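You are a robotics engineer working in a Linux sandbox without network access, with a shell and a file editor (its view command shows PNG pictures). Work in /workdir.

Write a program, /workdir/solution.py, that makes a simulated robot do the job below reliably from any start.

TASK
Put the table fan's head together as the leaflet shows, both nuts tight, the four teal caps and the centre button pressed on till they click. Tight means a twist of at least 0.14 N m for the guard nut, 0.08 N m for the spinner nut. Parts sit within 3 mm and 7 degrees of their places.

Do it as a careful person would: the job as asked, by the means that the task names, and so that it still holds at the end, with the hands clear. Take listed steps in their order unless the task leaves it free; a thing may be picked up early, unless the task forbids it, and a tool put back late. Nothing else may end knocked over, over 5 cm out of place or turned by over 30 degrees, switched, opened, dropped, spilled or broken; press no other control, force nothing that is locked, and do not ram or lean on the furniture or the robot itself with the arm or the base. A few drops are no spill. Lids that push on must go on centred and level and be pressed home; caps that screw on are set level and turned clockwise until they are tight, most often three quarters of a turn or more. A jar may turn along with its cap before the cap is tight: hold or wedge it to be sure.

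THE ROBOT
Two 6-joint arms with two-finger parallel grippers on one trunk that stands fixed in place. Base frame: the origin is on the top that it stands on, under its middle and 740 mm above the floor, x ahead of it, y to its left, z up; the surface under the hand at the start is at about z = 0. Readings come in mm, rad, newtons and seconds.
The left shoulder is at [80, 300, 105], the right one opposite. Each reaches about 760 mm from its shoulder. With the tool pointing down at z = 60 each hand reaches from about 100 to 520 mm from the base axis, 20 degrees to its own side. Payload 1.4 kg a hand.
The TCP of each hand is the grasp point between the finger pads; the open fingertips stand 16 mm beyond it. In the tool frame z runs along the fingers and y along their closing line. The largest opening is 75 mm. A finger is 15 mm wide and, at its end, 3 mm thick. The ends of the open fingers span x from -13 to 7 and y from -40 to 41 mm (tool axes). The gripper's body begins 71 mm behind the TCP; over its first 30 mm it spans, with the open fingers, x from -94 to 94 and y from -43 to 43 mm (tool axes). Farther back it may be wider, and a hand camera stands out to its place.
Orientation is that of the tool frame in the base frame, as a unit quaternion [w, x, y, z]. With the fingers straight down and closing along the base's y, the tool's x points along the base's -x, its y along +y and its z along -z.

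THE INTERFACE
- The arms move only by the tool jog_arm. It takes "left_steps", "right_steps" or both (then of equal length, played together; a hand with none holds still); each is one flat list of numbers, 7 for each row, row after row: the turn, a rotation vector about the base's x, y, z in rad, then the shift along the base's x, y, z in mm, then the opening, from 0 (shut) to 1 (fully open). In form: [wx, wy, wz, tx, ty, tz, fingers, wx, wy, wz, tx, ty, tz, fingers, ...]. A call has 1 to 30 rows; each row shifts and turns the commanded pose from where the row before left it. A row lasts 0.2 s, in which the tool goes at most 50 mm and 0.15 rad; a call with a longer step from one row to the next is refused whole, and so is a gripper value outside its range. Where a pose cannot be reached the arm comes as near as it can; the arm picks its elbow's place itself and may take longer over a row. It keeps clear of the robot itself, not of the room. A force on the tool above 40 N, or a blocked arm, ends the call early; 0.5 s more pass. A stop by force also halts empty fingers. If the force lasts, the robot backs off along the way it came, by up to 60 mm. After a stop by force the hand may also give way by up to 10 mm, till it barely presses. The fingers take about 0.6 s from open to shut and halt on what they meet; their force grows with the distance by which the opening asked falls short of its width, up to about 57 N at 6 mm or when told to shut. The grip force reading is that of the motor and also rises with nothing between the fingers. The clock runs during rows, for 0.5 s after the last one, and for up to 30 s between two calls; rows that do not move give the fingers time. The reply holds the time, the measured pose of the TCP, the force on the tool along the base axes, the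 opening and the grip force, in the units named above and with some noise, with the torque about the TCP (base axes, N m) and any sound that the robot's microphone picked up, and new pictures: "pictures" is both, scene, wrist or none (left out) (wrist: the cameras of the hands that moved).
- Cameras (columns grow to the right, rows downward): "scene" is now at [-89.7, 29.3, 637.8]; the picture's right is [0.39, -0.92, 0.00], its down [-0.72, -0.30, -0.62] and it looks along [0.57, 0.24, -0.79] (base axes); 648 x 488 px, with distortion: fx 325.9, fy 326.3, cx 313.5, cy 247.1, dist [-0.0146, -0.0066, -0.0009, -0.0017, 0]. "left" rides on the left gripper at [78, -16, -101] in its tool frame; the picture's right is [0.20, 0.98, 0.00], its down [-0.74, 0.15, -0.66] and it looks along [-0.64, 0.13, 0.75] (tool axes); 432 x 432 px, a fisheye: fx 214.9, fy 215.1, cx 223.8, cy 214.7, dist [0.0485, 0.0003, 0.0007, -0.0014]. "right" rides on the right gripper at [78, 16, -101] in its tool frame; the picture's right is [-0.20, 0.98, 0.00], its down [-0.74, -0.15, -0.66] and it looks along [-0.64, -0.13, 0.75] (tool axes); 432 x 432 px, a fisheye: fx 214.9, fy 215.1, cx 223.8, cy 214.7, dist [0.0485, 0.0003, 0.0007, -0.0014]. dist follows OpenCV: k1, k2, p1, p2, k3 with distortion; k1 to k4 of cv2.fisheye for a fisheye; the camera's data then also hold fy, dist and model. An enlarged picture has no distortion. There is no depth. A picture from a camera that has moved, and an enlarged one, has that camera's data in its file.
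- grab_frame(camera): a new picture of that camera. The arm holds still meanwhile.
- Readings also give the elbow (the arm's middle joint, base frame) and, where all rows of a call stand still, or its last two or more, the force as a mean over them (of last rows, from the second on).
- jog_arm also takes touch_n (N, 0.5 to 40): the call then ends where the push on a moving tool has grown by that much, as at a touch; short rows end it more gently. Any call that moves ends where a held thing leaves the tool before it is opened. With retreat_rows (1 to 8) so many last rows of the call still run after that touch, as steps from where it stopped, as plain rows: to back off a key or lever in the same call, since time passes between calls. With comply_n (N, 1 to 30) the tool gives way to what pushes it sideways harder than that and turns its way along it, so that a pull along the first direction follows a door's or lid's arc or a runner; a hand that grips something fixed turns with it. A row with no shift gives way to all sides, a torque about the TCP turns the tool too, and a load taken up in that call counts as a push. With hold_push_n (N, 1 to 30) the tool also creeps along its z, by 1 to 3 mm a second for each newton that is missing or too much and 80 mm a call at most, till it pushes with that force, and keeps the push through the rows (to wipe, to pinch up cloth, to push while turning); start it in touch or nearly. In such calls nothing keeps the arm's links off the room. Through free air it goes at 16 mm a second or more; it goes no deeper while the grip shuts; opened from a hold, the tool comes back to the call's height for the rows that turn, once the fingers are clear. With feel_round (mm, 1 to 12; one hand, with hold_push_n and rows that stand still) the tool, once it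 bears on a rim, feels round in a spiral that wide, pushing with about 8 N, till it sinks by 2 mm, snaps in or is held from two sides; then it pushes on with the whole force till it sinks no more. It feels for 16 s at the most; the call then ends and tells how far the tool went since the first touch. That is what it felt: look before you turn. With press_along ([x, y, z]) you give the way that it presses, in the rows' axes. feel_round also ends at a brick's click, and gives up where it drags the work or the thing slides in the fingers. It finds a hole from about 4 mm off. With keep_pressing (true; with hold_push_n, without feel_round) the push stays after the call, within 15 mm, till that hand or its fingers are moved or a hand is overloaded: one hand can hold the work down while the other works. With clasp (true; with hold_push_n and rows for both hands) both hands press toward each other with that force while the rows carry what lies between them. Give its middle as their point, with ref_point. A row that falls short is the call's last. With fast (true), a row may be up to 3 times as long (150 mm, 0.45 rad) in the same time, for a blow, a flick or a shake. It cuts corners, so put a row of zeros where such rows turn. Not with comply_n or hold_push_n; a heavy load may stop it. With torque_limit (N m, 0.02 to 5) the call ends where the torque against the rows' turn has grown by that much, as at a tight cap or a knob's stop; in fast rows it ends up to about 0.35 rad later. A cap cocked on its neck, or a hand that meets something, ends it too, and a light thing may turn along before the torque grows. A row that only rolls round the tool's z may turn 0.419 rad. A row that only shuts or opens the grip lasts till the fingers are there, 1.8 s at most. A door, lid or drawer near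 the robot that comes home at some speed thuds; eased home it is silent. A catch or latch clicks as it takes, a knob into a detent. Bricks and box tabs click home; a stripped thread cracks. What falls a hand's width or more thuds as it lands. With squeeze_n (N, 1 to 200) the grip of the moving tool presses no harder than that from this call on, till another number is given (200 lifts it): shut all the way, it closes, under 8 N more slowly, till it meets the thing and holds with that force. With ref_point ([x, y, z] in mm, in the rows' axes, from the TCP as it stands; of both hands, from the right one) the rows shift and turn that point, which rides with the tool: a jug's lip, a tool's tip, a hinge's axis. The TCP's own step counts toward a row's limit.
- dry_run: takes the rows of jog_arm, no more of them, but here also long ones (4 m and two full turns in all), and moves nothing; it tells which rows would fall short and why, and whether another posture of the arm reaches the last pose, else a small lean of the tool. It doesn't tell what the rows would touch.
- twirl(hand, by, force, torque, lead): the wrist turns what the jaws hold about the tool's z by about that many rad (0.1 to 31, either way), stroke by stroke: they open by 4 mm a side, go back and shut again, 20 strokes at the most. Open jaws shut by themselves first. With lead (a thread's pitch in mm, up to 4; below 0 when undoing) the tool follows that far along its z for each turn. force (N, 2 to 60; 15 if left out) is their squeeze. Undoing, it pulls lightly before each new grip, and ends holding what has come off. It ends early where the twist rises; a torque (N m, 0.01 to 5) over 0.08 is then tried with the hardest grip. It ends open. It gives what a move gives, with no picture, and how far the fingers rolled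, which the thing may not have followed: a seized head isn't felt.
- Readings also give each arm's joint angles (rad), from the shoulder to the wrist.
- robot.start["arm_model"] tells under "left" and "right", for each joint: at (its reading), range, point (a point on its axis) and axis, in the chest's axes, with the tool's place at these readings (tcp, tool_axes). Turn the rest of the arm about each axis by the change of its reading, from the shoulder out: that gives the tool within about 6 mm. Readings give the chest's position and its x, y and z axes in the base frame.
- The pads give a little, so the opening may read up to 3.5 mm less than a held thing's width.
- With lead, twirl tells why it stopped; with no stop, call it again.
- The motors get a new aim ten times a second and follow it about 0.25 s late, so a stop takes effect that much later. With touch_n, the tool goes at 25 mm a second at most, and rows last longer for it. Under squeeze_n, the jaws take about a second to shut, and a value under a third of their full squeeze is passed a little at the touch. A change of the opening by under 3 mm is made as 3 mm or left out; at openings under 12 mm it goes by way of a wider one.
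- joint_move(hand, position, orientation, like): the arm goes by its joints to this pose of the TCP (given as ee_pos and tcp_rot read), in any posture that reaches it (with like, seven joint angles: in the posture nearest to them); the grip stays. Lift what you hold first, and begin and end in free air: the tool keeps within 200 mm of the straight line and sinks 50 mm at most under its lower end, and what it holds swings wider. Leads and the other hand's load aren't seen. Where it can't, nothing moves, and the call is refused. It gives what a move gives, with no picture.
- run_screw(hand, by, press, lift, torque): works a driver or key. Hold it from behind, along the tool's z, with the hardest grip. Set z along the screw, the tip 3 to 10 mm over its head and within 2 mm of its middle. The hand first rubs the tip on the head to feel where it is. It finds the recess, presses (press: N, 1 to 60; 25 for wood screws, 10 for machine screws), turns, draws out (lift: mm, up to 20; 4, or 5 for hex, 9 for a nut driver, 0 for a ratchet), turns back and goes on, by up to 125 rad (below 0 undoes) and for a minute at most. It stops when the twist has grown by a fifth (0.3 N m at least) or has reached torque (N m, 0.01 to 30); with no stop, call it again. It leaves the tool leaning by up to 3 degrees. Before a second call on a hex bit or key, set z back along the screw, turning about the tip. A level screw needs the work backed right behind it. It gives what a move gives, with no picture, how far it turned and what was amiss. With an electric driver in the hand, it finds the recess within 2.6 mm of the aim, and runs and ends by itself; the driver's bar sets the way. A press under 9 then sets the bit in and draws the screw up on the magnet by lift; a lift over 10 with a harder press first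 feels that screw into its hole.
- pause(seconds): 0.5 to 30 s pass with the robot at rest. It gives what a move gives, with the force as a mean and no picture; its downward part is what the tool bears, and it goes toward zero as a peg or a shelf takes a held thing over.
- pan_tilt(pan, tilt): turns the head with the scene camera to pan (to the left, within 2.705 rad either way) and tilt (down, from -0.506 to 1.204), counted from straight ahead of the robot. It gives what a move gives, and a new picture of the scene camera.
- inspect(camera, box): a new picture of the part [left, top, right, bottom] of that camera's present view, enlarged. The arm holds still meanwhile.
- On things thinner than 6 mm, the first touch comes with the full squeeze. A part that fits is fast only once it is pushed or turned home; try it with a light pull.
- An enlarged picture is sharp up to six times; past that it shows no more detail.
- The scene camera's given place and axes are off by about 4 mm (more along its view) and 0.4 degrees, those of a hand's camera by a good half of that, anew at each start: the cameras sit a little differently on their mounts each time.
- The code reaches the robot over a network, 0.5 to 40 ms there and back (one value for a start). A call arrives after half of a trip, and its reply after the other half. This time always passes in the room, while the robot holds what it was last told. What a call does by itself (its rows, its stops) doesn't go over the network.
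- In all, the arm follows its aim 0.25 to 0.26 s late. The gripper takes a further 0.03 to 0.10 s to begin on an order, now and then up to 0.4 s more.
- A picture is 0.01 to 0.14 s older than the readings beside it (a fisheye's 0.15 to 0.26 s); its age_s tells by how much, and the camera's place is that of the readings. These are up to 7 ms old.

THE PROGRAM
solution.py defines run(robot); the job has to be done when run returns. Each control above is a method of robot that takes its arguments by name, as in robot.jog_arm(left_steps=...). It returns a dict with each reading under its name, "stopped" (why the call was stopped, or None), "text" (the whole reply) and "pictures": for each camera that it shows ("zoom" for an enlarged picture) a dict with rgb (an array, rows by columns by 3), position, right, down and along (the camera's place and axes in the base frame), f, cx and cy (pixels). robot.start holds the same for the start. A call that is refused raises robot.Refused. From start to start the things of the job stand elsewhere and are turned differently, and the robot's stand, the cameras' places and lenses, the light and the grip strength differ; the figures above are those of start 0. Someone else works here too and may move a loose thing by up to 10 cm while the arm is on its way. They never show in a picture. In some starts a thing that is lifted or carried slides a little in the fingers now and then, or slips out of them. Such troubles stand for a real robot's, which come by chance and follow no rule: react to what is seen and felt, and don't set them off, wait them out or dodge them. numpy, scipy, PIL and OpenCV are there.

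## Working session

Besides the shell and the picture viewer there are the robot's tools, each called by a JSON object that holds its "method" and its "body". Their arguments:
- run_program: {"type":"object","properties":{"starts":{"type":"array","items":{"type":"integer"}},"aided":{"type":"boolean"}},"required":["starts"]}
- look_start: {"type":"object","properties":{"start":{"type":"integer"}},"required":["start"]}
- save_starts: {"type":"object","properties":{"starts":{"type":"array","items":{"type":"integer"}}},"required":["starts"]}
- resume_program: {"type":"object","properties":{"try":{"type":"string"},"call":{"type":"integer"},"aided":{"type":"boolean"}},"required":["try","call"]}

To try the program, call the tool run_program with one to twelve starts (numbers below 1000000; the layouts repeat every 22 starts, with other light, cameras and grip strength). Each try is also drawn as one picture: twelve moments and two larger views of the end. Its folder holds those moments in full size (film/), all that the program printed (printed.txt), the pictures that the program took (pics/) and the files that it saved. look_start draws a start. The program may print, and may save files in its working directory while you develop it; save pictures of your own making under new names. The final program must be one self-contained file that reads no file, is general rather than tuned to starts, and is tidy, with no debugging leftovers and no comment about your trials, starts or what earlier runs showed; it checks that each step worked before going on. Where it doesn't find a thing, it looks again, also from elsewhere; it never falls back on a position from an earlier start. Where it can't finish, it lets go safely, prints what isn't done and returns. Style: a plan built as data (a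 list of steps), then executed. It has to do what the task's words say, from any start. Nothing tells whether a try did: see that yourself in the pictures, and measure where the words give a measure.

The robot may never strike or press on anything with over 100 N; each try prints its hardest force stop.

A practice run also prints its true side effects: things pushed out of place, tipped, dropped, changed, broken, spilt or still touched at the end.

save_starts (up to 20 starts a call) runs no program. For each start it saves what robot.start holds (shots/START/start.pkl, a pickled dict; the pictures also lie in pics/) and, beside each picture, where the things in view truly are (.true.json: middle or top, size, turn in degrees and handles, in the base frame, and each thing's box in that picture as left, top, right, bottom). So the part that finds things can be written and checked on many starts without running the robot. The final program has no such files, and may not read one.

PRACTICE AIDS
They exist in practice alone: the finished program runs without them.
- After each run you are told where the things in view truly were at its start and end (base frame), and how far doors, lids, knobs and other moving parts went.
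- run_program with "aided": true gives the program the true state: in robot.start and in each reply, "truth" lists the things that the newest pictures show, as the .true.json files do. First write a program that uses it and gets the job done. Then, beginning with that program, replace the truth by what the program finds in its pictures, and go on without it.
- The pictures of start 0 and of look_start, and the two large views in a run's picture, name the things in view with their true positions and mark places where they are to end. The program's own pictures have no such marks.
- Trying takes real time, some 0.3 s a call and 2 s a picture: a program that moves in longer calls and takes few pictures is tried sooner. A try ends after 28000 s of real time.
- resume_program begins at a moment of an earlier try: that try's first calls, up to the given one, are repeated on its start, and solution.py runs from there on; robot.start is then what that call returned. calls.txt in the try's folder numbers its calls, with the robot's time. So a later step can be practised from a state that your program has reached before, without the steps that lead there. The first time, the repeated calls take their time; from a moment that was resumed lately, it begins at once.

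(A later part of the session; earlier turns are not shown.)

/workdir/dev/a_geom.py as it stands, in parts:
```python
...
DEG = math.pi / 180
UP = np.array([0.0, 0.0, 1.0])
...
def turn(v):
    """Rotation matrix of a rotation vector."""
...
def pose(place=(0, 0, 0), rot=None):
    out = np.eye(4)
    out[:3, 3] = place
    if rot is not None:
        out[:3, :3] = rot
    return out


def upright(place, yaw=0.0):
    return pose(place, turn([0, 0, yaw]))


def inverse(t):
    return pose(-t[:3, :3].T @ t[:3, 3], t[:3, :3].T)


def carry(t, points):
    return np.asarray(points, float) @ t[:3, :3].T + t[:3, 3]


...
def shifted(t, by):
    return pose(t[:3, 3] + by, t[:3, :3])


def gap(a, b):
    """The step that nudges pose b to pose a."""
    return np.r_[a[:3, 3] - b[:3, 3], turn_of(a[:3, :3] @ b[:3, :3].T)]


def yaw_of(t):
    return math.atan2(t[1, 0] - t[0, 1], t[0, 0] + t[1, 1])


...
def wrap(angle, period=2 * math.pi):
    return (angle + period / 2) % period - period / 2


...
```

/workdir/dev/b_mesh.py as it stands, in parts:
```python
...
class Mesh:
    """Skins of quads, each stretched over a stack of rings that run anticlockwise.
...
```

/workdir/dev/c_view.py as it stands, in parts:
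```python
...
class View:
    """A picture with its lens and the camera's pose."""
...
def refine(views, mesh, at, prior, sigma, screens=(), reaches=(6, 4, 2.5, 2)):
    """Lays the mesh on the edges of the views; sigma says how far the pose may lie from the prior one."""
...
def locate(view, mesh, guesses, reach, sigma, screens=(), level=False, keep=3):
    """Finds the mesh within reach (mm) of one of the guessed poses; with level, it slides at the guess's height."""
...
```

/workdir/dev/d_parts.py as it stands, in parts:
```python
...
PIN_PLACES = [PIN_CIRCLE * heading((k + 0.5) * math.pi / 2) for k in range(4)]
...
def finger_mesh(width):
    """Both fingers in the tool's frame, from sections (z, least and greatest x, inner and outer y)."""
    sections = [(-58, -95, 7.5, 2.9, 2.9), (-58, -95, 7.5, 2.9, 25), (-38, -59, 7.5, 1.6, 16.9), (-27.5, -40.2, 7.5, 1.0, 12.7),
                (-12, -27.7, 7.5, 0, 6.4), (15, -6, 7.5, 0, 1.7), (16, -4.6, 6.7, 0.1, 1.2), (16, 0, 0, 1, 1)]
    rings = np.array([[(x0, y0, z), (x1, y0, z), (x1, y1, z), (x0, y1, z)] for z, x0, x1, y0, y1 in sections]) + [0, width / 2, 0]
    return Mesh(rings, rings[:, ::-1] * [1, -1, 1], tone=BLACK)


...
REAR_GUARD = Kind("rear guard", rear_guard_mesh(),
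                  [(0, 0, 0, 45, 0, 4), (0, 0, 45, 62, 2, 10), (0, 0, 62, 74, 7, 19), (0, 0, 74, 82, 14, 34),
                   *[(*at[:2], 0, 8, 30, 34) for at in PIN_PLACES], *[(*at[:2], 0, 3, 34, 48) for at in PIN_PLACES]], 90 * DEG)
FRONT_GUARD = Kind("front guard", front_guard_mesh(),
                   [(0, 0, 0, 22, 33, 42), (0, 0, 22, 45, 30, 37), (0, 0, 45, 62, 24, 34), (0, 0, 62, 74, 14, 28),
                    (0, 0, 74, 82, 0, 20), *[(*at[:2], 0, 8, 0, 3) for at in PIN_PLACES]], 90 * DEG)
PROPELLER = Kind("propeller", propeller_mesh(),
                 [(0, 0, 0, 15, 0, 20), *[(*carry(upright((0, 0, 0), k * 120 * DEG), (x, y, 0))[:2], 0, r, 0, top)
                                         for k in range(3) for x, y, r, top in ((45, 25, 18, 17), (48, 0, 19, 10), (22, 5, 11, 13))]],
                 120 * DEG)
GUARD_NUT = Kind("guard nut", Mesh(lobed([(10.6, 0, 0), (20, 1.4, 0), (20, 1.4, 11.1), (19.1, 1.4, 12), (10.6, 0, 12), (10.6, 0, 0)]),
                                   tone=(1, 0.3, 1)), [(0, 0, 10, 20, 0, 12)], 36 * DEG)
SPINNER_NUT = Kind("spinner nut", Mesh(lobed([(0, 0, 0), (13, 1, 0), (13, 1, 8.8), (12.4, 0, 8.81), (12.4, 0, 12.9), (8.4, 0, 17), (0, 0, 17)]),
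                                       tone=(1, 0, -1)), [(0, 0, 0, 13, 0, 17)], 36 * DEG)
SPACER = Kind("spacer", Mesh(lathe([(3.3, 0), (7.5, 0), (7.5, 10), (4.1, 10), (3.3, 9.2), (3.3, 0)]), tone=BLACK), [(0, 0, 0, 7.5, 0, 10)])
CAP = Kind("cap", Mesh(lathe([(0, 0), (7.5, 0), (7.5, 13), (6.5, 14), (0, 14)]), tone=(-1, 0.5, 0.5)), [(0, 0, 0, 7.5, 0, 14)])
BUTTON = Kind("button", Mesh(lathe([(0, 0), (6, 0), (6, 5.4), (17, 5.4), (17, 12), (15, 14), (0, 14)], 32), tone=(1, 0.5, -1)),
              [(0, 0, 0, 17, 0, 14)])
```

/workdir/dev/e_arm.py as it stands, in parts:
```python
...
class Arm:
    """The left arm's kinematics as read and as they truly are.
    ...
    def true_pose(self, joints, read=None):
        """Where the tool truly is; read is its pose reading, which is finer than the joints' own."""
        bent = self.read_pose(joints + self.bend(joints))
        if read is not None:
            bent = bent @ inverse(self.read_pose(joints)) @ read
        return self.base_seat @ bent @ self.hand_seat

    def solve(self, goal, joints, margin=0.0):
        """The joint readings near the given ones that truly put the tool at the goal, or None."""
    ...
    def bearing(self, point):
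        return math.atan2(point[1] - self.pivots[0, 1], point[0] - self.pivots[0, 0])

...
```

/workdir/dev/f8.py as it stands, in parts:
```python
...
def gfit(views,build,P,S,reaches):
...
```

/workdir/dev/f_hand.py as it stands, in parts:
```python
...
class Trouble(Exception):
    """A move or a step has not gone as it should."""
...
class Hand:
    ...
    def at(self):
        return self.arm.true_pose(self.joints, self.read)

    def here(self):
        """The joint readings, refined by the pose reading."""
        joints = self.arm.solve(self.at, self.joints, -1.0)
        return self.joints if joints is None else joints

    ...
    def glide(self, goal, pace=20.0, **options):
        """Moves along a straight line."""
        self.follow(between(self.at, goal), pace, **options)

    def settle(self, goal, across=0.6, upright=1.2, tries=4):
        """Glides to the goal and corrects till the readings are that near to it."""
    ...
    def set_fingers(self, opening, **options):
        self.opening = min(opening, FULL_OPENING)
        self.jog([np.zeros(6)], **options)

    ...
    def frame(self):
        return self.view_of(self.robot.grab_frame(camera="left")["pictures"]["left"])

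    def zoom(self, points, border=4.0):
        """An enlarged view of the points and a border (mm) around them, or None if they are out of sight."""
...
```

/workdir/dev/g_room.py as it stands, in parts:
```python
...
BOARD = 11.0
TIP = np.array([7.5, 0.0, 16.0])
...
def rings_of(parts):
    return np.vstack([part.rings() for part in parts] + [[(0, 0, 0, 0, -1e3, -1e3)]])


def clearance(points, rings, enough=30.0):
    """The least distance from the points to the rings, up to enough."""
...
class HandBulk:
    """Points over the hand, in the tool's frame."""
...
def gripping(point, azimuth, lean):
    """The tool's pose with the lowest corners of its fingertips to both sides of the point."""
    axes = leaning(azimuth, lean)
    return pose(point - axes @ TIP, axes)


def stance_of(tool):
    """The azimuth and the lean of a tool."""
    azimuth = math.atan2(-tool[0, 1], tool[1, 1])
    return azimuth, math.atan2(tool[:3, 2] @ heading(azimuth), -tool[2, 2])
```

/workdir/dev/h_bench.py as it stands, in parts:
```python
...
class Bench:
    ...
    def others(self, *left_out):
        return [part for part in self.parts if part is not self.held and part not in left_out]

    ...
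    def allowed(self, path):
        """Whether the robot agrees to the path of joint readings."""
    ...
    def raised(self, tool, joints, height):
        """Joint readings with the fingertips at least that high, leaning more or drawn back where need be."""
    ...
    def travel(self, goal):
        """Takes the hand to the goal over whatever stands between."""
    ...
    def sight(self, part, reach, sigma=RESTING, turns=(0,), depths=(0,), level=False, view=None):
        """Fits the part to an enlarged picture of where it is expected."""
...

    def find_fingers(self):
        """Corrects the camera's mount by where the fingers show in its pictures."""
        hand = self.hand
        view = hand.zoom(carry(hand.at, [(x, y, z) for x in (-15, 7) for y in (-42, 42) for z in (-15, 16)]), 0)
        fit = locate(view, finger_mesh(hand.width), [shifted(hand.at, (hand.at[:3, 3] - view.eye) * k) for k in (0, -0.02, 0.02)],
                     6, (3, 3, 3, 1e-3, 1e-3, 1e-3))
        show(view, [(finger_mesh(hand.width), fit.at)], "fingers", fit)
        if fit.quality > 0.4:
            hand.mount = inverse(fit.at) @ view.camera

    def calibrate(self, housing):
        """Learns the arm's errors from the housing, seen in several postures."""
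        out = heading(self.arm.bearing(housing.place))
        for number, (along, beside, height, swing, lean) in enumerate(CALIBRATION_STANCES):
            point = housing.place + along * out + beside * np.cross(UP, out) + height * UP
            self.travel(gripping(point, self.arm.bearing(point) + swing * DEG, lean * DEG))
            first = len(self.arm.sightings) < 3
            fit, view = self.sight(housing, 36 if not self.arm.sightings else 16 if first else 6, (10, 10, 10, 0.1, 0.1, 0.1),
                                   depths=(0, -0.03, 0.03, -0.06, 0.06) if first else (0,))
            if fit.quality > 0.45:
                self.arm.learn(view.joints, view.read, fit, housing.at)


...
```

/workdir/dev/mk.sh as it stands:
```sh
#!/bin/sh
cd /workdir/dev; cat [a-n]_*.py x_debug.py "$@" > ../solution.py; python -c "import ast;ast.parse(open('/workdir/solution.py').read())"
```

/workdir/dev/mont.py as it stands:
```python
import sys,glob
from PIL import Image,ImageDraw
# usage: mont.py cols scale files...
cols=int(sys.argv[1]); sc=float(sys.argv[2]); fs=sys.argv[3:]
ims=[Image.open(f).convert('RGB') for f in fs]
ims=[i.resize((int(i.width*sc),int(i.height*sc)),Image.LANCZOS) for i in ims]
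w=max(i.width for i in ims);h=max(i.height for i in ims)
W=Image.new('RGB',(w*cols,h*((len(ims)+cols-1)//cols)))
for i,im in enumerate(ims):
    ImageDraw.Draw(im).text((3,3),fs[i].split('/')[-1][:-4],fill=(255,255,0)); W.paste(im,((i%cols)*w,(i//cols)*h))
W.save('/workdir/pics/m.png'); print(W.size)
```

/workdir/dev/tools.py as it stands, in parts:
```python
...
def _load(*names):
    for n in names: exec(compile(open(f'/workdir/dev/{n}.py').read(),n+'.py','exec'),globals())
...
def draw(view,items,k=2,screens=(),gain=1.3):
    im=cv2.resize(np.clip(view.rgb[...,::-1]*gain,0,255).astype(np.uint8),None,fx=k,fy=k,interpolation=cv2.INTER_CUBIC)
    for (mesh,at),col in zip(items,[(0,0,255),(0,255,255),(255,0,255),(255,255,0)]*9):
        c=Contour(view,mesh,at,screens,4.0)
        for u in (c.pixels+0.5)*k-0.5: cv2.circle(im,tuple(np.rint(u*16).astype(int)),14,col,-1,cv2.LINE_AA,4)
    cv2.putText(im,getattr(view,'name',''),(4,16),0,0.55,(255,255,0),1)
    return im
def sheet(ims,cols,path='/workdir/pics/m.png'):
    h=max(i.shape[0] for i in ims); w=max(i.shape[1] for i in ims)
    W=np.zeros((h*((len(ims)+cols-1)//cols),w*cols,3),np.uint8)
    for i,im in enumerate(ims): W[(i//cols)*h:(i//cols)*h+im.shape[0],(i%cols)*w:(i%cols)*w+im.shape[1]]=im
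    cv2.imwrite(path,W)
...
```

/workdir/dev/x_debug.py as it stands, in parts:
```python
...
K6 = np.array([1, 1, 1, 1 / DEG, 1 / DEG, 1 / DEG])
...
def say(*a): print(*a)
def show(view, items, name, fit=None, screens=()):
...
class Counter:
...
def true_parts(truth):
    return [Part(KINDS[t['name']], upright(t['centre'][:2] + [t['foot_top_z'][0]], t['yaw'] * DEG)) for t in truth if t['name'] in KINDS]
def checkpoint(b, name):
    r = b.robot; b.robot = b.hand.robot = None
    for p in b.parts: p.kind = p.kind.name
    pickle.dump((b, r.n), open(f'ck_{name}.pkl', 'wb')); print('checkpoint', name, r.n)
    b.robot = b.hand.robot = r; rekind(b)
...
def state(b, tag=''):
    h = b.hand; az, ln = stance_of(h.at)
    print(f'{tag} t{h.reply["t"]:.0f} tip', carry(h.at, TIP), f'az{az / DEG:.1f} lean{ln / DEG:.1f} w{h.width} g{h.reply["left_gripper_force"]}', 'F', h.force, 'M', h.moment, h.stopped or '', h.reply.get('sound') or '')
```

```bash
cd /workdir; cat > dev/last.sh <<'E'
#!/bin/sh
ls -d /workdir/runs/* | tail -${1:-1} | head -1
E
chmod +x dev/last.sh; R=$(dev/last.sh); head -42 $R/printed.txt | cut -c1-170; tail -2 $R/calls.txt; python dev/mont.py 6 0.55 $R/dbg/*.jpg
```

```text
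mount [77.32 -15.71 -99.88] [76.62 -13.83 -99.82]
[-0.02 0.93 0.34 -0.53 -1.55 1.04 0.00 -0.03 -0.04 0.46 0.86 0.00] [-0.54 2.96 -0.26 0.14 -0.75 0.45 -2.63 0.54 0.85 0.05 -0.05 -0.05]
 t24 tip [599.01 198.34 95.74] az0.6 lean39.7 w75.0 g0.1 F [-0.30 0.20 -0.10] M [-0.01 0.04 0.02]  
 t26 tip [599.15 197.94 97.20] az0.3 lean39.8 w45.1 g0.1 F [-0.70 -0.20 0.10] M [0.03 0.01 0.03]  
 t28 tip [599.68 197.50 98.38] az0.3 lean39.9 w19.9 g0.1 F [1.20 -0.20 0.00] M [0.00 0.02 -0.03]  
above t33 tip [439.59 259.70 17.70] az-6.0 lean29.9 w0.0 g43.5 F [-0.10 0.40 0.00] M [0.01 0.03 0.01]  
down t34 tip [440.75 259.98 17.32] az-6.1 lean30.2 w0.0 g44.3 F [-0.60 0.20 0.00] M [-0.01 0.02 -0.03]  
down t35 tip [439.53 259.90 14.59] az-6.1 lean29.7 w0.0 g44.1 F [-0.70 -0.30 0.00] M [-0.03 0.00 0.02]  
down t36 tip [439.83 260.12 13.79] az-6.1 lean29.7 w0.0 g44.0 F [0.70 -1.20 -0.60] M [0.01 0.00 0.02]  
down t38 tip [439.44 259.74 12.30] az-6.1 lean29.7 w0.0 g43.8 F [-0.50 0.80 -1.10] M [0.01 0.04 -0.05]  
down t39 tip [440.01 259.41 11.38] az-6.1 lean29.7 w0.0 g43.9 F [-0.50 0.50 1.60] M [0.01 0.00 0.05]  
down t40 tip [440.04 259.71 11.28] az-6.1 lean29.8 w0.0 g43.6 F [-0.40 0.10 4.00] M [0.01 0.03 -0.01]  
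down t41 tip [440.08 259.75 11.08] az-6.1 lean29.9 w0.0 g43.9 F [-2.00 1.10 4.70] M [-0.03 0.03 -0.03]  
down t42 tip [441.27 259.55 11.61] az-6.1 lean30.3 w0.0 g43.5 F [0.50 0.60 0.20] M [0.00 0.01 -0.02]  
down t43 tip [441.39 259.66 11.31] az-6.1 lean30.4 w0.0 g43.6 F [-2.60 0.90 6.30] M [-0.02 0.01 -0.01]  
down t44 tip [441.39 259.45 11.21] az-6.1 lean30.4 w0.0 g43.8 F [-2.50 0.90 7.00] M [-0.01 0.05 -0.04]  
down t46 tip [441.39 259.35 11.11] az-6.1 lean30.4 w0.0 g43.9 F [-1.80 0.40 7.30] M [-0.02 0.06 0.03]  
down t47 tip [441.49 259.45 11.11] az-6.1 lean30.4 w0.0 g44.2 F [-3.70 0.80 7.30] M [0.01 0.08 0.02]  
up t48 tip [438.23 260.00 24.04] az-6.1 lean29.2 w0.0 g44.6 F [0.30 0.20 -0.70] M [0.02 -0.03 0.00]  
above t53 tip [440.17 260.41 16.09] az-5.9 lean44.9 w0.0 g43.8 F [-0.20 -0.60 -0.60] M [-0.03 -0.03 -0.01]  
down t54 tip [441.39 259.75 15.10] az-5.9 lean45.0 w0.0 g43.6 F [-0.50 0.10 0.90] M [0.01 0.02 -0.01]  
down t55 tip [442.01 260.22 12.04] az-5.9 lean45.1 w0.0 g43.7 F [0.20 -0.60 0.00] M [0.02 0.01 0.00]  
down t56 tip [443.60 259.84 11.37] az-5.9 lean45.5 w0.0 g43.7 F [0.30 0.40 0.50] M [0.00 -0.01 -0.01]  
down t57 tip [447.20 259.22 10.98] az-6.0 lean46.4 w0.0 g43.6 F [-0.60 -0.10 0.80] M [0.02 0.01 0.01]  
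up t58 tip [440.31 259.34 31.50] az-6.0 lean44.8 w0.0 g43.6 F [-0.80 0.10 -1.30] M [0.02 -0.02 0.01]  
above t64 tip [439.77 260.15 15.99] az-5.9 lean20.0 w0.0 g44.3 F [0.40 -0.30 0.70] M [-0.01 0.03 0.03]  
down t66 tip [439.65 259.17 14.28] az-5.9 lean20.0 w0.0 g44.0 F [0.50 0.70 -0.40] M [0.00 0.02 -0.03]  
down t67 tip [440.20 259.08 12.48] az-5.9 lean20.2 w0.0 g43.8 F [-0.10 -0.40 -0.50] M [0.02 0.01 0.02]  
down t68 tip [441.10 258.88 11.50] az-5.9 lean20.6 w0.0 g44.0 F [-0.40 0.40 2.40] M [0.03 0.02 0.01]  
down t69 tip [441.21 259.28 11.41] az-5.9 lean20.6 w0.0 g43.6 F [-1.20 -1.10 5.30] M [0.00 0.06 -0.05]  
up t70 tip [441.27 259.71 31.41] az-5.8 lean19.9 w0.0 g44.2 F [0.30 -0.50 0.80] M [-0.03 -0.02 -0.02]  
above t76 tip [439.74 260.08 17.02] az34.1 lean29.8 w0.0 g43.5 F [-0.80 -0.30 0.60] M [0.01 -0.01 0.02]  
down t77 tip [440.92 260.28 15.45] az34.2 lean30.0 w0.0 g44.2 F [0.60 -0.40 0.80] M [0.01 0.01 -0.01]  
down t78 tip [440.08 260.33 11.65] az34.1 lean30.0 w0.0 g44.4 F [0.20 -1.40 1.80] M [-0.04 0.02 -0.02]  
down t80 tip [440.18 260.33 11.55] az34.1 lean30.0 w0.0 g43.8 F [-1.10 -0.90 3.10] M [0.01 0.02 0.02]  
down t81 tip [440.17 260.32 11.35] az34.1 lean30.0 w0.0 g44.0 F [-1.70 -0.60 5.80] M [0.02 0.05 0.01]  
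t: 80.7
left_ee_pos: [440.8, 256.6, 28.0]
left_tcp_rot: [0.25, -0.273, 0.924, 0.09]
left_force: [-1.7, -0.6, 5.8]
left_mean force: [-2.29, -0.31, 6.35]
left_moment: [0.02, 0.05, 0.01]
98 86.3 s jog_arm
99 87.5 s jog_arm
(2136, 1068)
```

View /workdir/pics/m.png

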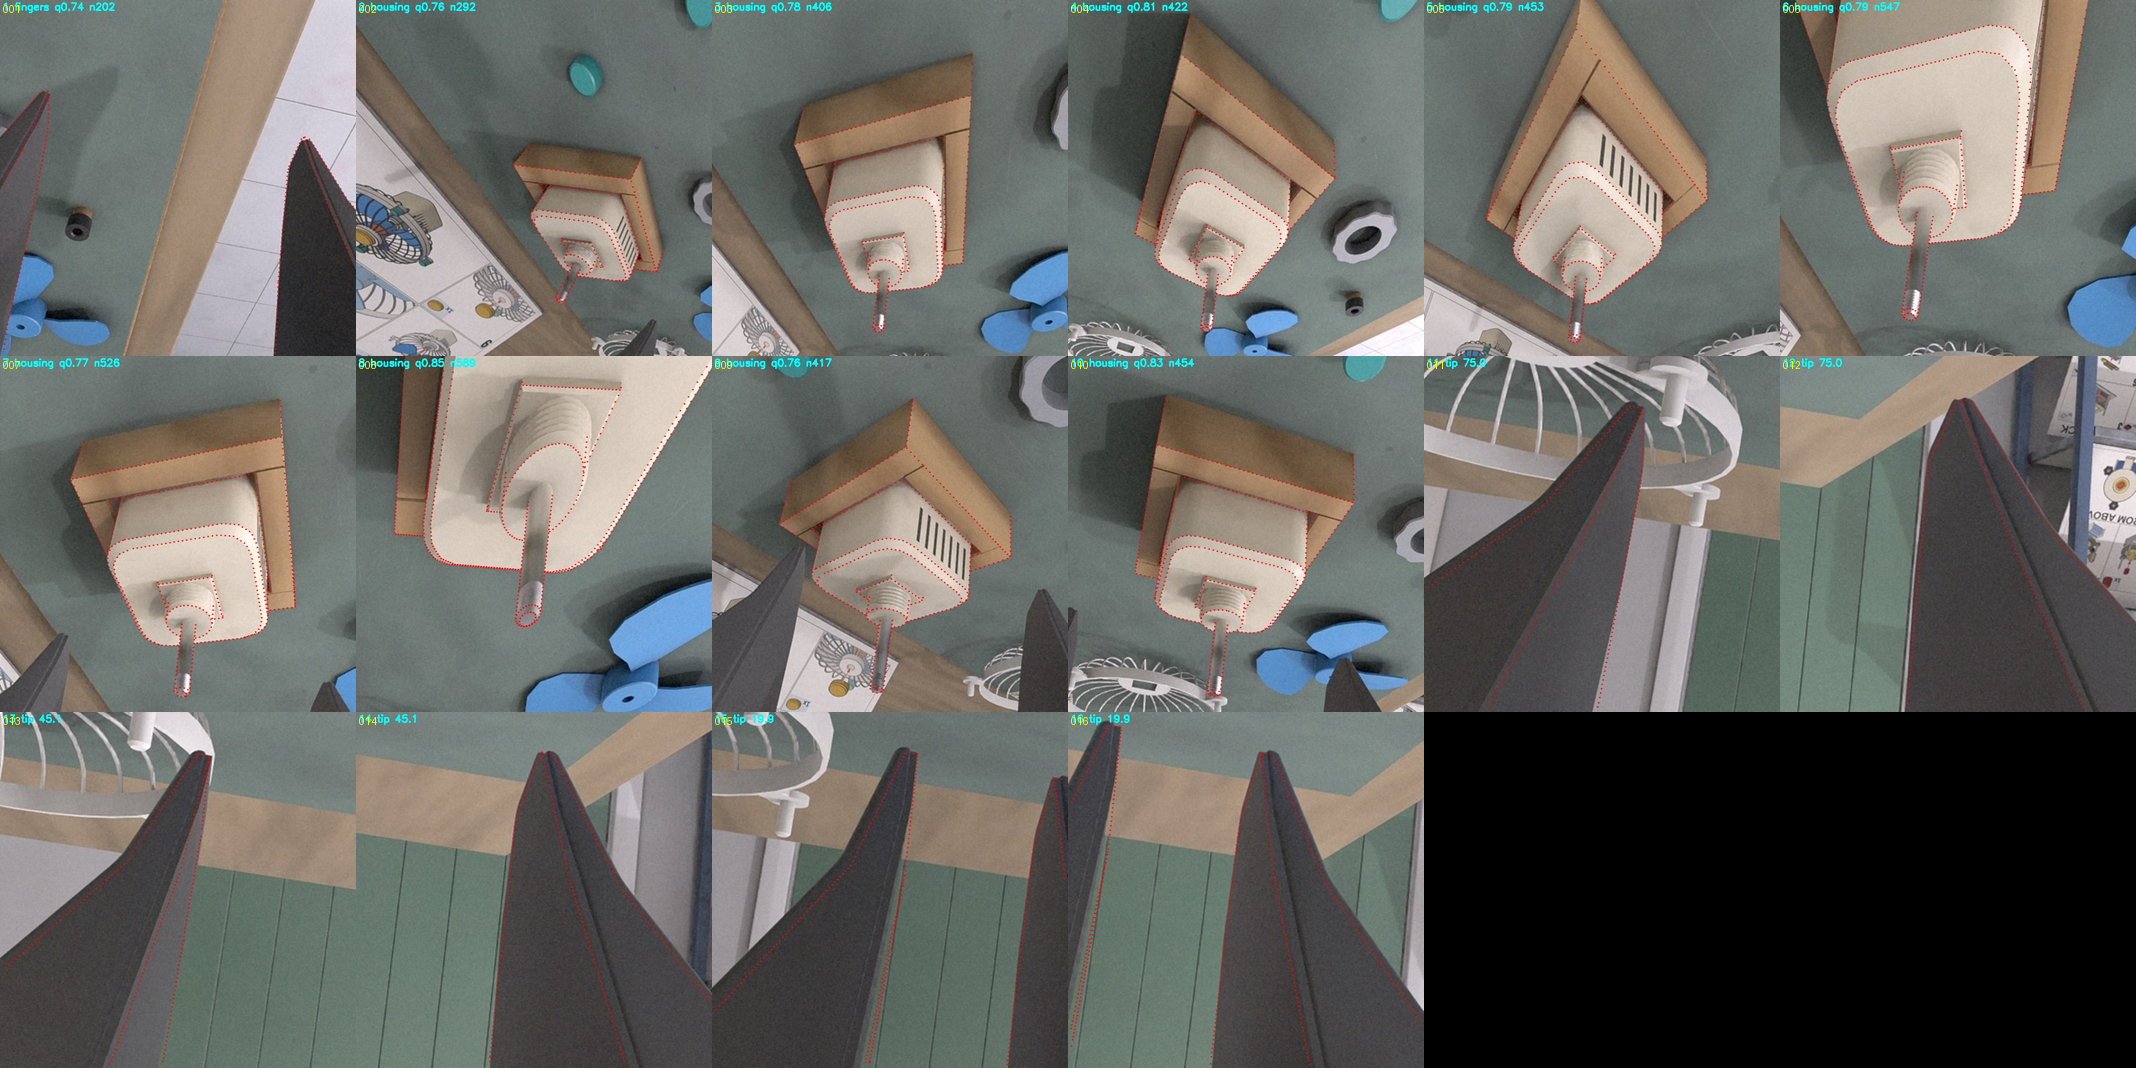

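```bash
cd /workdir; cat >> dev/tools.py <<'E'
def dbg_view(path):
    d=pickle.load(open(path,'rb'))
    v=View(dict(rgb=d['rgb'],f=d['focal'][0],fy=d['focal'][1],cx=d['middle'][0],cy=d['middle'][1],model='fisheye' if d['fisheye'] else '',dist=d['fisheye']),d['camera'])
    v.name=os.path.basename(path)[:-4]+' '+d['name']; v.d=d; return v
E
cat > dev/f9.py <<'E'
import sys; sys.path.insert(0,'/workdir/dev')
from f8 import *
vs=[dbg_view(f'/workdir/runs/011_start0/dbg/{i:03d}.pkl') for i in (1,11,12,13,14,15,16)]; W=[75,75,75,45.1,45.1,19.9,19.9]
def fingers(P,w):
    prof=[(-58,-95,7.5,2.9,2.9),(-58,-95,7.5,2.9,P['t3']),(-27.5,P['xm'],7.5,P['g'],None),(P['zk'],P['xk'],7.5,0,P['t1']),(P['zc'],P['xa'],7.5,0,P['t0']),(16,P['xa']+1.4,6.7,.1,P['t0']-.5),(16,0,0,1,1)]
    rings=[]
    for z,x0,x1,y0,y1 in prof:
        if y1 is None: y1=np.interp(z,[-58,P['zk']],[P['t3'],P['t1']])
        rings.append([(x0,w/2+y0+P['e'],z),(x1,w/2+y0+P['e'],z),(x1,w/2+y1+P['e'],z),(x0,w/2+y1+P['e'],z)])
    rings=np.array(rings)
    return Mesh(rings,rings[:,::-1]*[1,-1,1],tone=(-1,-1,-1))
P=dict(t0=1.9,t1=6.8,zk=-12,t3=25,xa=-6,xk=-27.7,xm=-40,zc=15,g=1,e=0.0,x=0,y=0,z=0,a=0,b=0,c=0)
def build(P,i): return fingers(P,W[i]),vs[i].d['ats'][0]@pose([P['x'],P['y'],P['z']],turn(np.array([P['a'],P['b'],P['c']])*DEG))
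S=dict(t0=1,t1=2,zk=5,t3=3,xa=2,xk=3,xm=3,g=2,e=.5,x=3,y=3,z=3,a=.3,b=.3,c=.3)
P=gfit(vs,build,P,S,(10,8,6,4,3,2,2))
sheet([draw(v,[build(P,i)],1.2,gain=1.8) for i,v in enumerate(vs)],4)
E
python dev/f9.py
```

```text
[75.0, 75.0, 75.0, 0.0]
q 0.58 {'t0': '2.74±0.03', 't1': '7.17±0.04', 'zk': '-12.66±0.14', 't3': '25.02±0.08', 'xa': '-5.21±0.10', 'xk': '-27.62±0.15', 'xm': '-40.82±0.32', 'g': '1.34±0.02', 'e': '0.09±0.01', 'x': '-0.53±0.03', 'y': '0.01±0.01', 'z': '1.82±0.06', 'a': '-0.07±0.01', 'b': '-1.11±0.06', 'c': '0.40±0.02'}
```

View /workdir/pics/m.png

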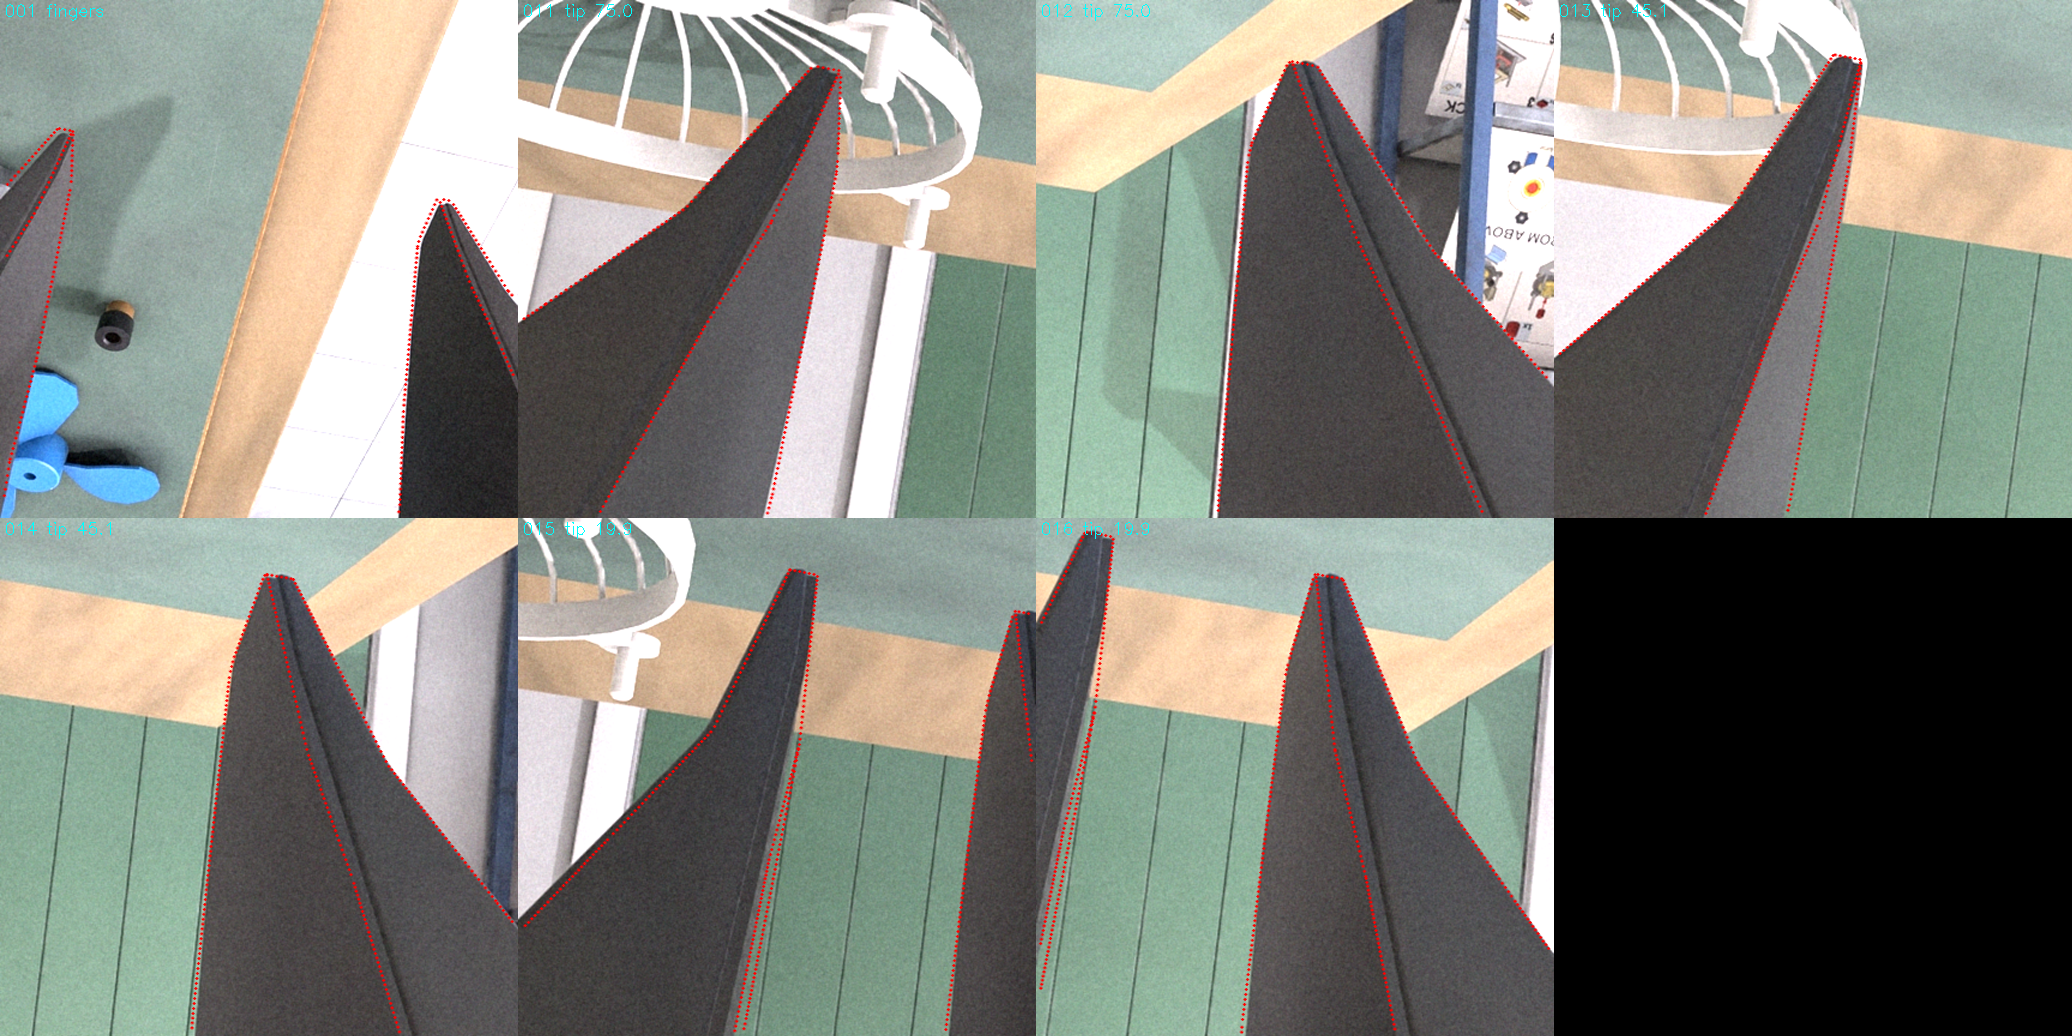

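```bash
cd /workdir; python - <<'E'
import re
s=open('dev/d_parts.py').read()
a=s.index('    sections = [(-58'); b=s.index('    rings = np.array([[(x0')
s=s[:a]+'''    sections = [(-58, -95, 8.7, 2.9, 2.9), (-58, -95, 8.7, 2.9, 25), (-28, -40.6, 8.2, 1.4, 13.2), (-12.8, -27.5, 8, 0, 7.2),
                (15, -5.4, 7.5, 0, 2.8), (16, -4, 6.7, 0.1, 2.3), (16, 0, 0, 1, 1)]
'''+s[b:]
open('dev/d_parts.py','w').write(s)
s=open('dev/h_bench.py').read()
a=s.index('    def find_fingers'); b=s.index('    def calibrate')
s=s[:a]+'''    def find_fingers(self):
        """Corrects the camera's mount by where the fingers show in its pictures; tells whether they did."""
        hand, mesh, sigma = self.hand, finger_mesh(self.hand.width), (3, 3, 3, 1e-3, 1e-3, 1e-3)
        tips = [carry(hand.at, [(x, side * (hand.width / 2 + 3), z) for x in (-20, 7) for z in (-20, 16)]) for side in (-1, 1)]
        both, *each = [hand.zoom(points) for points in (np.vstack(tips), *tips)]
        fit = locate(both, mesh, [shifted(hand.at, (hand.at[:3, 3] - both.eye) * k) for k in (0, -0.02, 0.02)], 6, sigma)
        fit = refine(each, mesh, fit.at, hand.at, sigma, reaches=(8, 6, 4, 3))
        for view in each: show(view, [(mesh, fit.at)], "fingers", fit)
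        if fit.quality > 0.35:
            hand.mount = inverse(fit.at) @ both.camera
        return fit.quality > 0.35

'''+s[b:]
s=s.replace('''            first = len(self.arm.sightings) < 3
''','''            first = len(self.arm.sightings) < 3
            if not self.arm.sightings:
                self.find_fingers()
''')
open('dev/h_bench.py','w').write(s)
E
cat > dev/reach2.py <<'E'
import sys,time; sys.path.insert(0,'/workdir/dev')
from tools import *
import tools; tools._load('g_room'); from tools import *
st=pickle.load(open('/workdir/shots/0/start.pkl','rb')); A=Arm(st); B=HandBulk(); print(len(B.body),len(B.fingers))
def table(p,name):
    print(name,p,'r',np.hypot(p[0]-60,p[1]-300).round())
    for lean in range(15,66,5):
        ok=[d for d in range(-90,91,5) if A.solve(gripping(np.array(p,float),A.bearing(p)+d*DEG,lean*DEG),A.home,0.02) is not None]
        if ok: print(f' {lean}:{ok[0]}..{ok[-1]}',end='')
    print()
for p,n in (([710.6,147.3,46],'far pin'),([710.6,147.3,76],'far pin up'),([749,266,24],'far prop'),([706,267,24],'prop'),([642,231,24],'prop'),([446,164,108],'pin place'),([446,164,172],'pin hover'),([510,100,79],'nut'),([510,100,134],'nut hover'),([510,100,120],'spinner'),([510,100,146],'prop hover'),([510,100,145],'front'),([510,100,165],'front hover'),([574,36,112],'far cap'),([574,36,130],'far cap hover'),([574,164,130],'cap2'),([446,36,130],'cap3'),([633,106,14],'spinner far')): table(p,n)
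for lean in (40,45,50,55,58,60): print(lean,carry(gripping(np.zeros(3),0,lean*DEG),B.body)[:,2].min().round(1),end=';')
E
python dev/reach2.py
```

```text
761 1017
far pin [710.6, 147.3, 46] r 668.0
 50:-15..15 55:-30..30 60:-40..40 65:-45..45
far pin up [710.6, 147.3, 76] r 668.0
 50:0..0 55:-25..25 60:-35..35 65:-40..40
far prop [749, 266, 24] r 690.0
 55:-20..20 60:-30..30 65:-40..40
prop [706, 267, 24] r 647.0
 45:-25..25 50:-35..35 55:-45..45 60:-50..50 65:-50..50
prop [642, 231, 24] r 586.0
 30:-20..20 35:-40..40 40:-50..50 45:-55..55 50:-60..60 55:-60..60 60:-65..65 65:-65..65
pin place [446, 164, 108] r 409.0
 15:-90..90 20:-85..85 25:-85..85 30:-85..85 35:-85..85 40:-80..80 45:-80..80 50:-80..80 55:-80..80 60:-75..75 65:-75..75
pin hover [446, 164, 172] r 409.0
 15:-10..10 20:-50..50 25:-60..60 30:-65..65 35:-65..65 40:-70..70 45:-70..70 50:-70..70 55:-70..70 60:-70..70 65:-70..70
nut [510, 100, 79] r 492.0
 15:-30..30 20:-60..60 25:-65..65 30:-70..70 35:-75..75 40:-75..75 45:-75..75 50:-75..75 55:-75..75 60:-75..75 65:-75..75
nut hover [510, 100, 134] r 492.0
 25:-40..40 30:-55..55 35:-60..60 40:-65..65 45:-65..65 50:-70..70 55:-70..70 60:-70..70 65:-70..70
spinner [510, 100, 120] r 492.0
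 20:-20..20 25:-50..50 30:-60..60 35:-65..65 40:-65..65 45:-70..70 50:-70..70 55:-70..70 60:-70..70 65:-70..70
prop hover [510, 100, 146] r 492.0
 25:-30..30 30:-50..50 35:-55..55 40:-60..60 45:-65..65 50:-65..65 55:-65..65 60:-70..70 65:-70..70
front [510, 100, 145] r 492.0
 25:-30..30 30:-50..50 35:-55..55 40:-60..60 45:-65..65 50:-65..65 55:-65..65 60:-70..70 65:-70..70
front hover [510, 100, 165] r 492.0
 30:-40..40 35:-50..50 40:-55..55 45:-60..60 50:-65..65 55:-65..65 60:-65..65 65:-65..65
far cap [574, 36, 112] r 578.0
 35:-5..5 40:-30..30 45:-45..45 50:-50..50 55:-55..55 60:-60..60 65:-60..60
far cap hover [574, 36, 130] r 578.0
 40:-25..25 45:-40..40 50:-45..45 55:-50..50 60:-55..55 65:-60..60
cap2 [574, 164, 130] r 532.0
 30:-25..25 35:-40..40 40:-50..50 45:-55..55 50:-60..60 55:-65..65 60:-65..65 65:-65..65
cap3 [446, 36, 130] r 468.0
 20:-45..45 25:-60..60 30:-65..65 35:-65..65 40:-70..70 45:-70..70 50:-70..70 55:-70..70 60:-70..70 65:-70..70
spinner far [633, 106, 14] r 605.0
 35:-25..25 40:-40..40 45:-50..50 50:-55..55 55:-55..55 60:-60..60 65:-60..60
40 32.7;45 21.3;50 8.9;55 -4.9;58 -13.2;60 -18.7;
```

```bash
cd /workdir; cat > dev/i_grip.py <<'E'


# ---------------------------------------------------------------- taking and setting parts

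HELD = (1.5, 1.5, 1.5, 0.04, 0.04, 0.04)


class Grip:
    """Where the fingertips take a part (one of the points, in its frame), how wide it is there, and the best lean."""

    def __init__(self, points, width, lean, squeeze, spare=14.0):
        self.points, self.width, self.lean, self.squeeze = np.array(points, float), width, lean * DEG, squeeze
        self.opening = width + spare


GRIPS = {
    REAR_GUARD: Grip([at + 35.5 * UP for at in PIN_PLACES], 6, 40, 200, 22),
    GUARD_NUT: Grip([(0, 0, 2.5)], 39, 30, 30),
    SPACER: Grip([(0, 0, 2)], 15, 30, 25),
    PROPELLER: Grip([(0, 0, 13)], 30, 32, 40),
    SPINNER_NUT: Grip([(0, 0, 3)], 25, 30, 30),
    FRONT_GUARD: Grip([(0, 0, 37.5)], 44, 33, 40),
    CAP: Grip([(0, 0, 4)], 15, 33, 25),
    BUTTON: Grip([(0, 0, 7)], 34, 33, 25),
}


class Seat:
    """Where a part belongs: its pose, how far above that it is lined up, and the turn after which it fits again."""

    def __init__(self, at, rise, period=None, host=None):
        self.at, self.rise, self.period, self.host = at, rise, period, host


class Handler(Bench):
    """Takes parts and brings them to their seats."""

    def merit(self, tool, rise, points, rings):
        """How well the tool can stand here and rise; None if it cannot."""
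        merit = 0.0
        for height in (rise, 0):
            joints = self.arm.solve(shifted(tool, height * UP), self.arm.home, 0.03)
            if joints is None:
                return None
            merit += 10 * min(self.arm.room(joints), 0.25)
        there = carry(tool, points)
        low = there[np.linalg.norm(there - carry(tool, TIP), axis=1) > 60, 2].min() - BOARD
        room = min(low, *(clearance(there + height * UP, rings, 12) for height in (0, 15, 30, 50, 75)))
        swing = wrap(stance_of(tool)[0] - self.arm.bearing(tool[:3, 3]))
        return merit + room - 1.5 * abs(swing) if room > 3 else None

    def set_ways(self, kind, in_hand, seat, rings):
        """The tool's poses that put a part on its seat, the best first, each with its merit."""
        if seat.period:
            turns = np.arange(0, 2 * math.pi - 0.01, seat.period)
        else:
            tool = seat.at @ inverse(in_hand)
            turns = self.arm.bearing(seat.at[:3, 3]) - stance_of(tool)[0] + np.arange(-60, 61, 15) * DEG
        points = self.bulk.points(GRIPS[kind].opening)
        tools = [seat.at @ upright((0, 0, 0), angle) @ inverse(in_hand) for angle in turns]
        ways = [(self.merit(tool, seat.rise, points, rings), tool) for tool in tools]
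        return sorted((way for way in ways if way[0] is not None), key=lambda way: -way[0])

    def take_ways(self, part, seat, rings):
        """The tool's poses that take a part so that it can be put on the seat, the best first, each with its merit."""
        grip, ways = GRIPS[part.kind], []
        points, seat_rings = self.bulk.points(grip.opening), rings_of(self.others(part, *seat.host))
        for lean in grip.lean + np.array([0, 4, 8, 12, 16, 19, 22, 25]) * DEG:
            onward = None
            for point in carry(part.at, grip.points):
                for swing in np.arange(-75, 76, 15) * DEG:
                    tool = gripping(point, self.arm.bearing(point) + swing, lean)
                    merit = self.merit(tool, 15, points, rings)
                    if merit is None:
                        continue
                    if onward is None or seat.period:
                        onward = self.set_ways(part.kind, inverse(tool) @ part.at, seat, seat_rings)
                    if onward:
                        ways.append((merit + onward[0][0] - 0.3 * (lean - grip.lean) / DEG, tool))
        return sorted(ways, key=lambda way: -way[0])

    def take(self, part, seat):
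        """Takes the part and lifts it off the board."""
        hand, grip = self.hand, GRIPS[part.kind]
        for merit, tool in self.take_ways(part, seat, rings_of(self.others(part)))[:12]:
            low = self.arm.solve(tool, self.arm.home)
            if self.allowed([hand.here(), self.raised(tool, low, 100), low]):
                break
        else:
            raise Trouble(f"no way to take the {part.kind.name}")
        say('take', part.kind.name, f'merit {merit:.1f}', np.array(stance_of(tool)) / DEG)
        point, stance = carry(inverse(part.at) @ tool, TIP), stance_of(tool)
        hand.opening = grip.opening
        self.travel(self.arm.true_pose(self.raised(tool, low, carry(tool, TIP)[2] + 32)))
        for reach, rise in ((10, 15), (3, 0)):
            fit, view = self.sight(part, reach, level=True)
            say(' seen', f'{fit.quality:.2f}', gap(fit.at, part.at) * K6)
            if fit.quality < 0.4:
                raise Trouble(f"the {part.kind.name} is not where it was")
            part.at = upright(fit.at[:3, 3], yaw_of(fit.at))
            hand.settle(gripping(carry(part.at, point) + rise * UP, *stance), 0.7 if rise == 0 else 2.0, 1.0 if rise == 0 else 3.0)
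        state(self, ' down')
        hand.set_fingers(0, squeeze_n=grip.squeeze)
        state(self, ' shut')
        self.held, self.in_hand = part, inverse(hand.at) @ part.at
        hand.glide(shifted(hand.at, 15 * UP), 6.0)
        state(self, ' lifted')
        self.check_hold()

    def check_hold(self, reach=3.0):
        """Finds how the held part sits in the fingers."""
        part = self.held
        part.at = self.hand.at @ self.in_hand
        fit, view = self.sight(part, reach, HELD)
        say(' held', f'{fit.quality:.2f}', gap(fit.at, part.at) * K6)
        if fit.quality > 0.35:
            part.at, self.in_hand = fit.at, inverse(view.camera @ inverse(self.hand.mount)) @ fit.at
        return fit
E
cat > dev/x2.py <<'E'
def run(robot):
    robot = Counter(robot); b = Handler(robot); h = b.hand
    b.parts = true_parts(robot.start['truth']); P = {p.kind.name: p for p in b.parts}; H = P['housing']; G = P['rear guard']
    b.calibrate(H); print('mount', h.read_mount[:3, 3], h.mount[:3, 3]); print(b.arm.fix[:12] / DEG, b.arm.fix[12:] * np.tile(K6, 2))
    checkpoint(b, 'cal')
    seat = Seat(shifted(H.at, 62 * UP), 60, 90 * DEG, [])
    b.take(G, seat)
    ways = b.set_ways(G.kind, b.in_hand, seat, rings_of(b.others())); print([w[0] for w in ways])
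    aim = ways[0][1] @ b.in_hand
    b.travel(shifted(ways[0][1], 60 * UP)); state(b, 'hover')
    for rise in (60, 30, 20, 8):
        h.settle(shifted(aim @ inverse(b.in_hand), rise * UP)); state(b, 'hover')
        b.check_hold(); fit, v = b.sight(H, 3, (1.5, 1.5, 1.5, .01, .01, .01)); say(' housing', f'{fit.quality:.2f}', gap(fit.at, H.at) * K6)
        show(h.frame(), [G.screen, H.screen], 'wide')
    checkpoint(b, 'rear_hover')
E
dev/mk.sh x2.py
```

```text
(no output)
```

{"method": "run_program", "body": {"starts": [0], "aided": true}}

```text
start 0: the program crashed; ended at 19 s after 30 calls; force stops 0; side effects: none; picture: runs/012_start0/film.png
truly, at the start (base frame, mm): rear guard middle [775.0, 83.0, 35.0], turned -180.0 degrees; shaft spacer middle [535.0, 260.0, 24.0], turned -180.0 degrees; fan propeller middle [642.0, 231.0, 21.0], turned 180.0 degrees; front guard middle [221.0, 73.0, 32.0], turned 77.0 degrees; guard nut middle [490.0, 205.0, 17.0], turned 180.0 degrees; spinner nut middle [357.0, 158.0, 20.0], turned -179.0 degrees; guard cap middle [386.0, 199.0, 18.0], turned -38.0 degrees; guard cap middle [357.0, 261.0, 18.0], turned -67.0 degrees; guard cap middle [420.0, 123.0, 18.0], turned 45.0 degrees; guard cap middle [345.0, 224.0, 18.0], turned 142.0 degrees; centre button middle [228.0, 245.0, 18.0], turned 93.0 degrees; fan job board middle [510.0, 145.0, 21.0], turned 180.0 degrees; fan head leaflet middle [500.0, -171.0, 133.0], turned 177.0 degrees; fan housing middle [510.0, 100.0, 69.0], turned 180.0 degrees
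truly, at the end (base frame, mm): rear guard middle [775.0, 83.0, 35.0], turned -180.0 degrees; shaft spacer middle [535.0, 260.0, 24.0], turned -180.0 degrees; fan propeller middle [642.0, 231.0, 21.0], turned 180.0 degrees; front guard middle [221.0, 73.0, 32.0], turned 77.0 degrees; guard nut middle [490.0, 205.0, 17.0], turned 180.0 degrees; spinner nut middle [357.0, 158.0, 20.0], turned -179.0 degrees; guard cap middle [386.0, 199.0, 18.0], turned -38.0 degrees; guard cap middle [357.0, 261.0, 18.0], turned -67.0 degrees; guard cap middle [420.0, 123.0, 18.0], turned 45.0 degrees; guard cap middle [345.0, 224.0, 18.0], turned 142.0 degrees; centre button middle [228.0, 245.0, 18.0], turned 93.0 degrees; fan housing middle [510.0, 100.0, 69.0], turned 180.0 degrees; fan job board middle [510.0, 145.0, 21.0], turned 180.0 degrees; fan head leaflet middle [500.0, -171.0, 133.0], turned 177.0 degrees
mount [77.32 -15.71 -99.88] [78.83 -13.44 -100.82]
[-0.06 -0.21 0.02 -0.72 -1.28 0.86 0.00 0.06 0.00 0.87 0.35 0.00] [0.21 0.48 0.53 -0.03 -0.53 0.48 -3.67 0.03 1.32 -0.03 -0.07 -0.02]
Traceback (most recent call last):
  File "solution.py", line 1090, in run
    checkpoint(b, 'cal')
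    ~~~~~~~~~~^^^^^^^^^^
  File "solution.py", line 1078, in checkpoint
    pickle.dump((b, r.n), open(f'ck_{name}.pkl', 'wb')); print('checkpoint', name, r.n)
    ~~~~~~~~~~~^^^^^^^^^^^^^^^^^^^^^^^^^^^^^^^^^^^^^^^^
_pickle.PicklingError: Can't pickle <class '<run_path>.Handler'>: import of module '<run_path>' failed
```

```bash
cd /workdir; R=$(dev/last.sh); python dev/mont.py 6 0.55 $(ls $R/dbg/*.jpg | tail -15) $(ls $R/film/* | tail -3)
```

```text
(2136, 1068)
```

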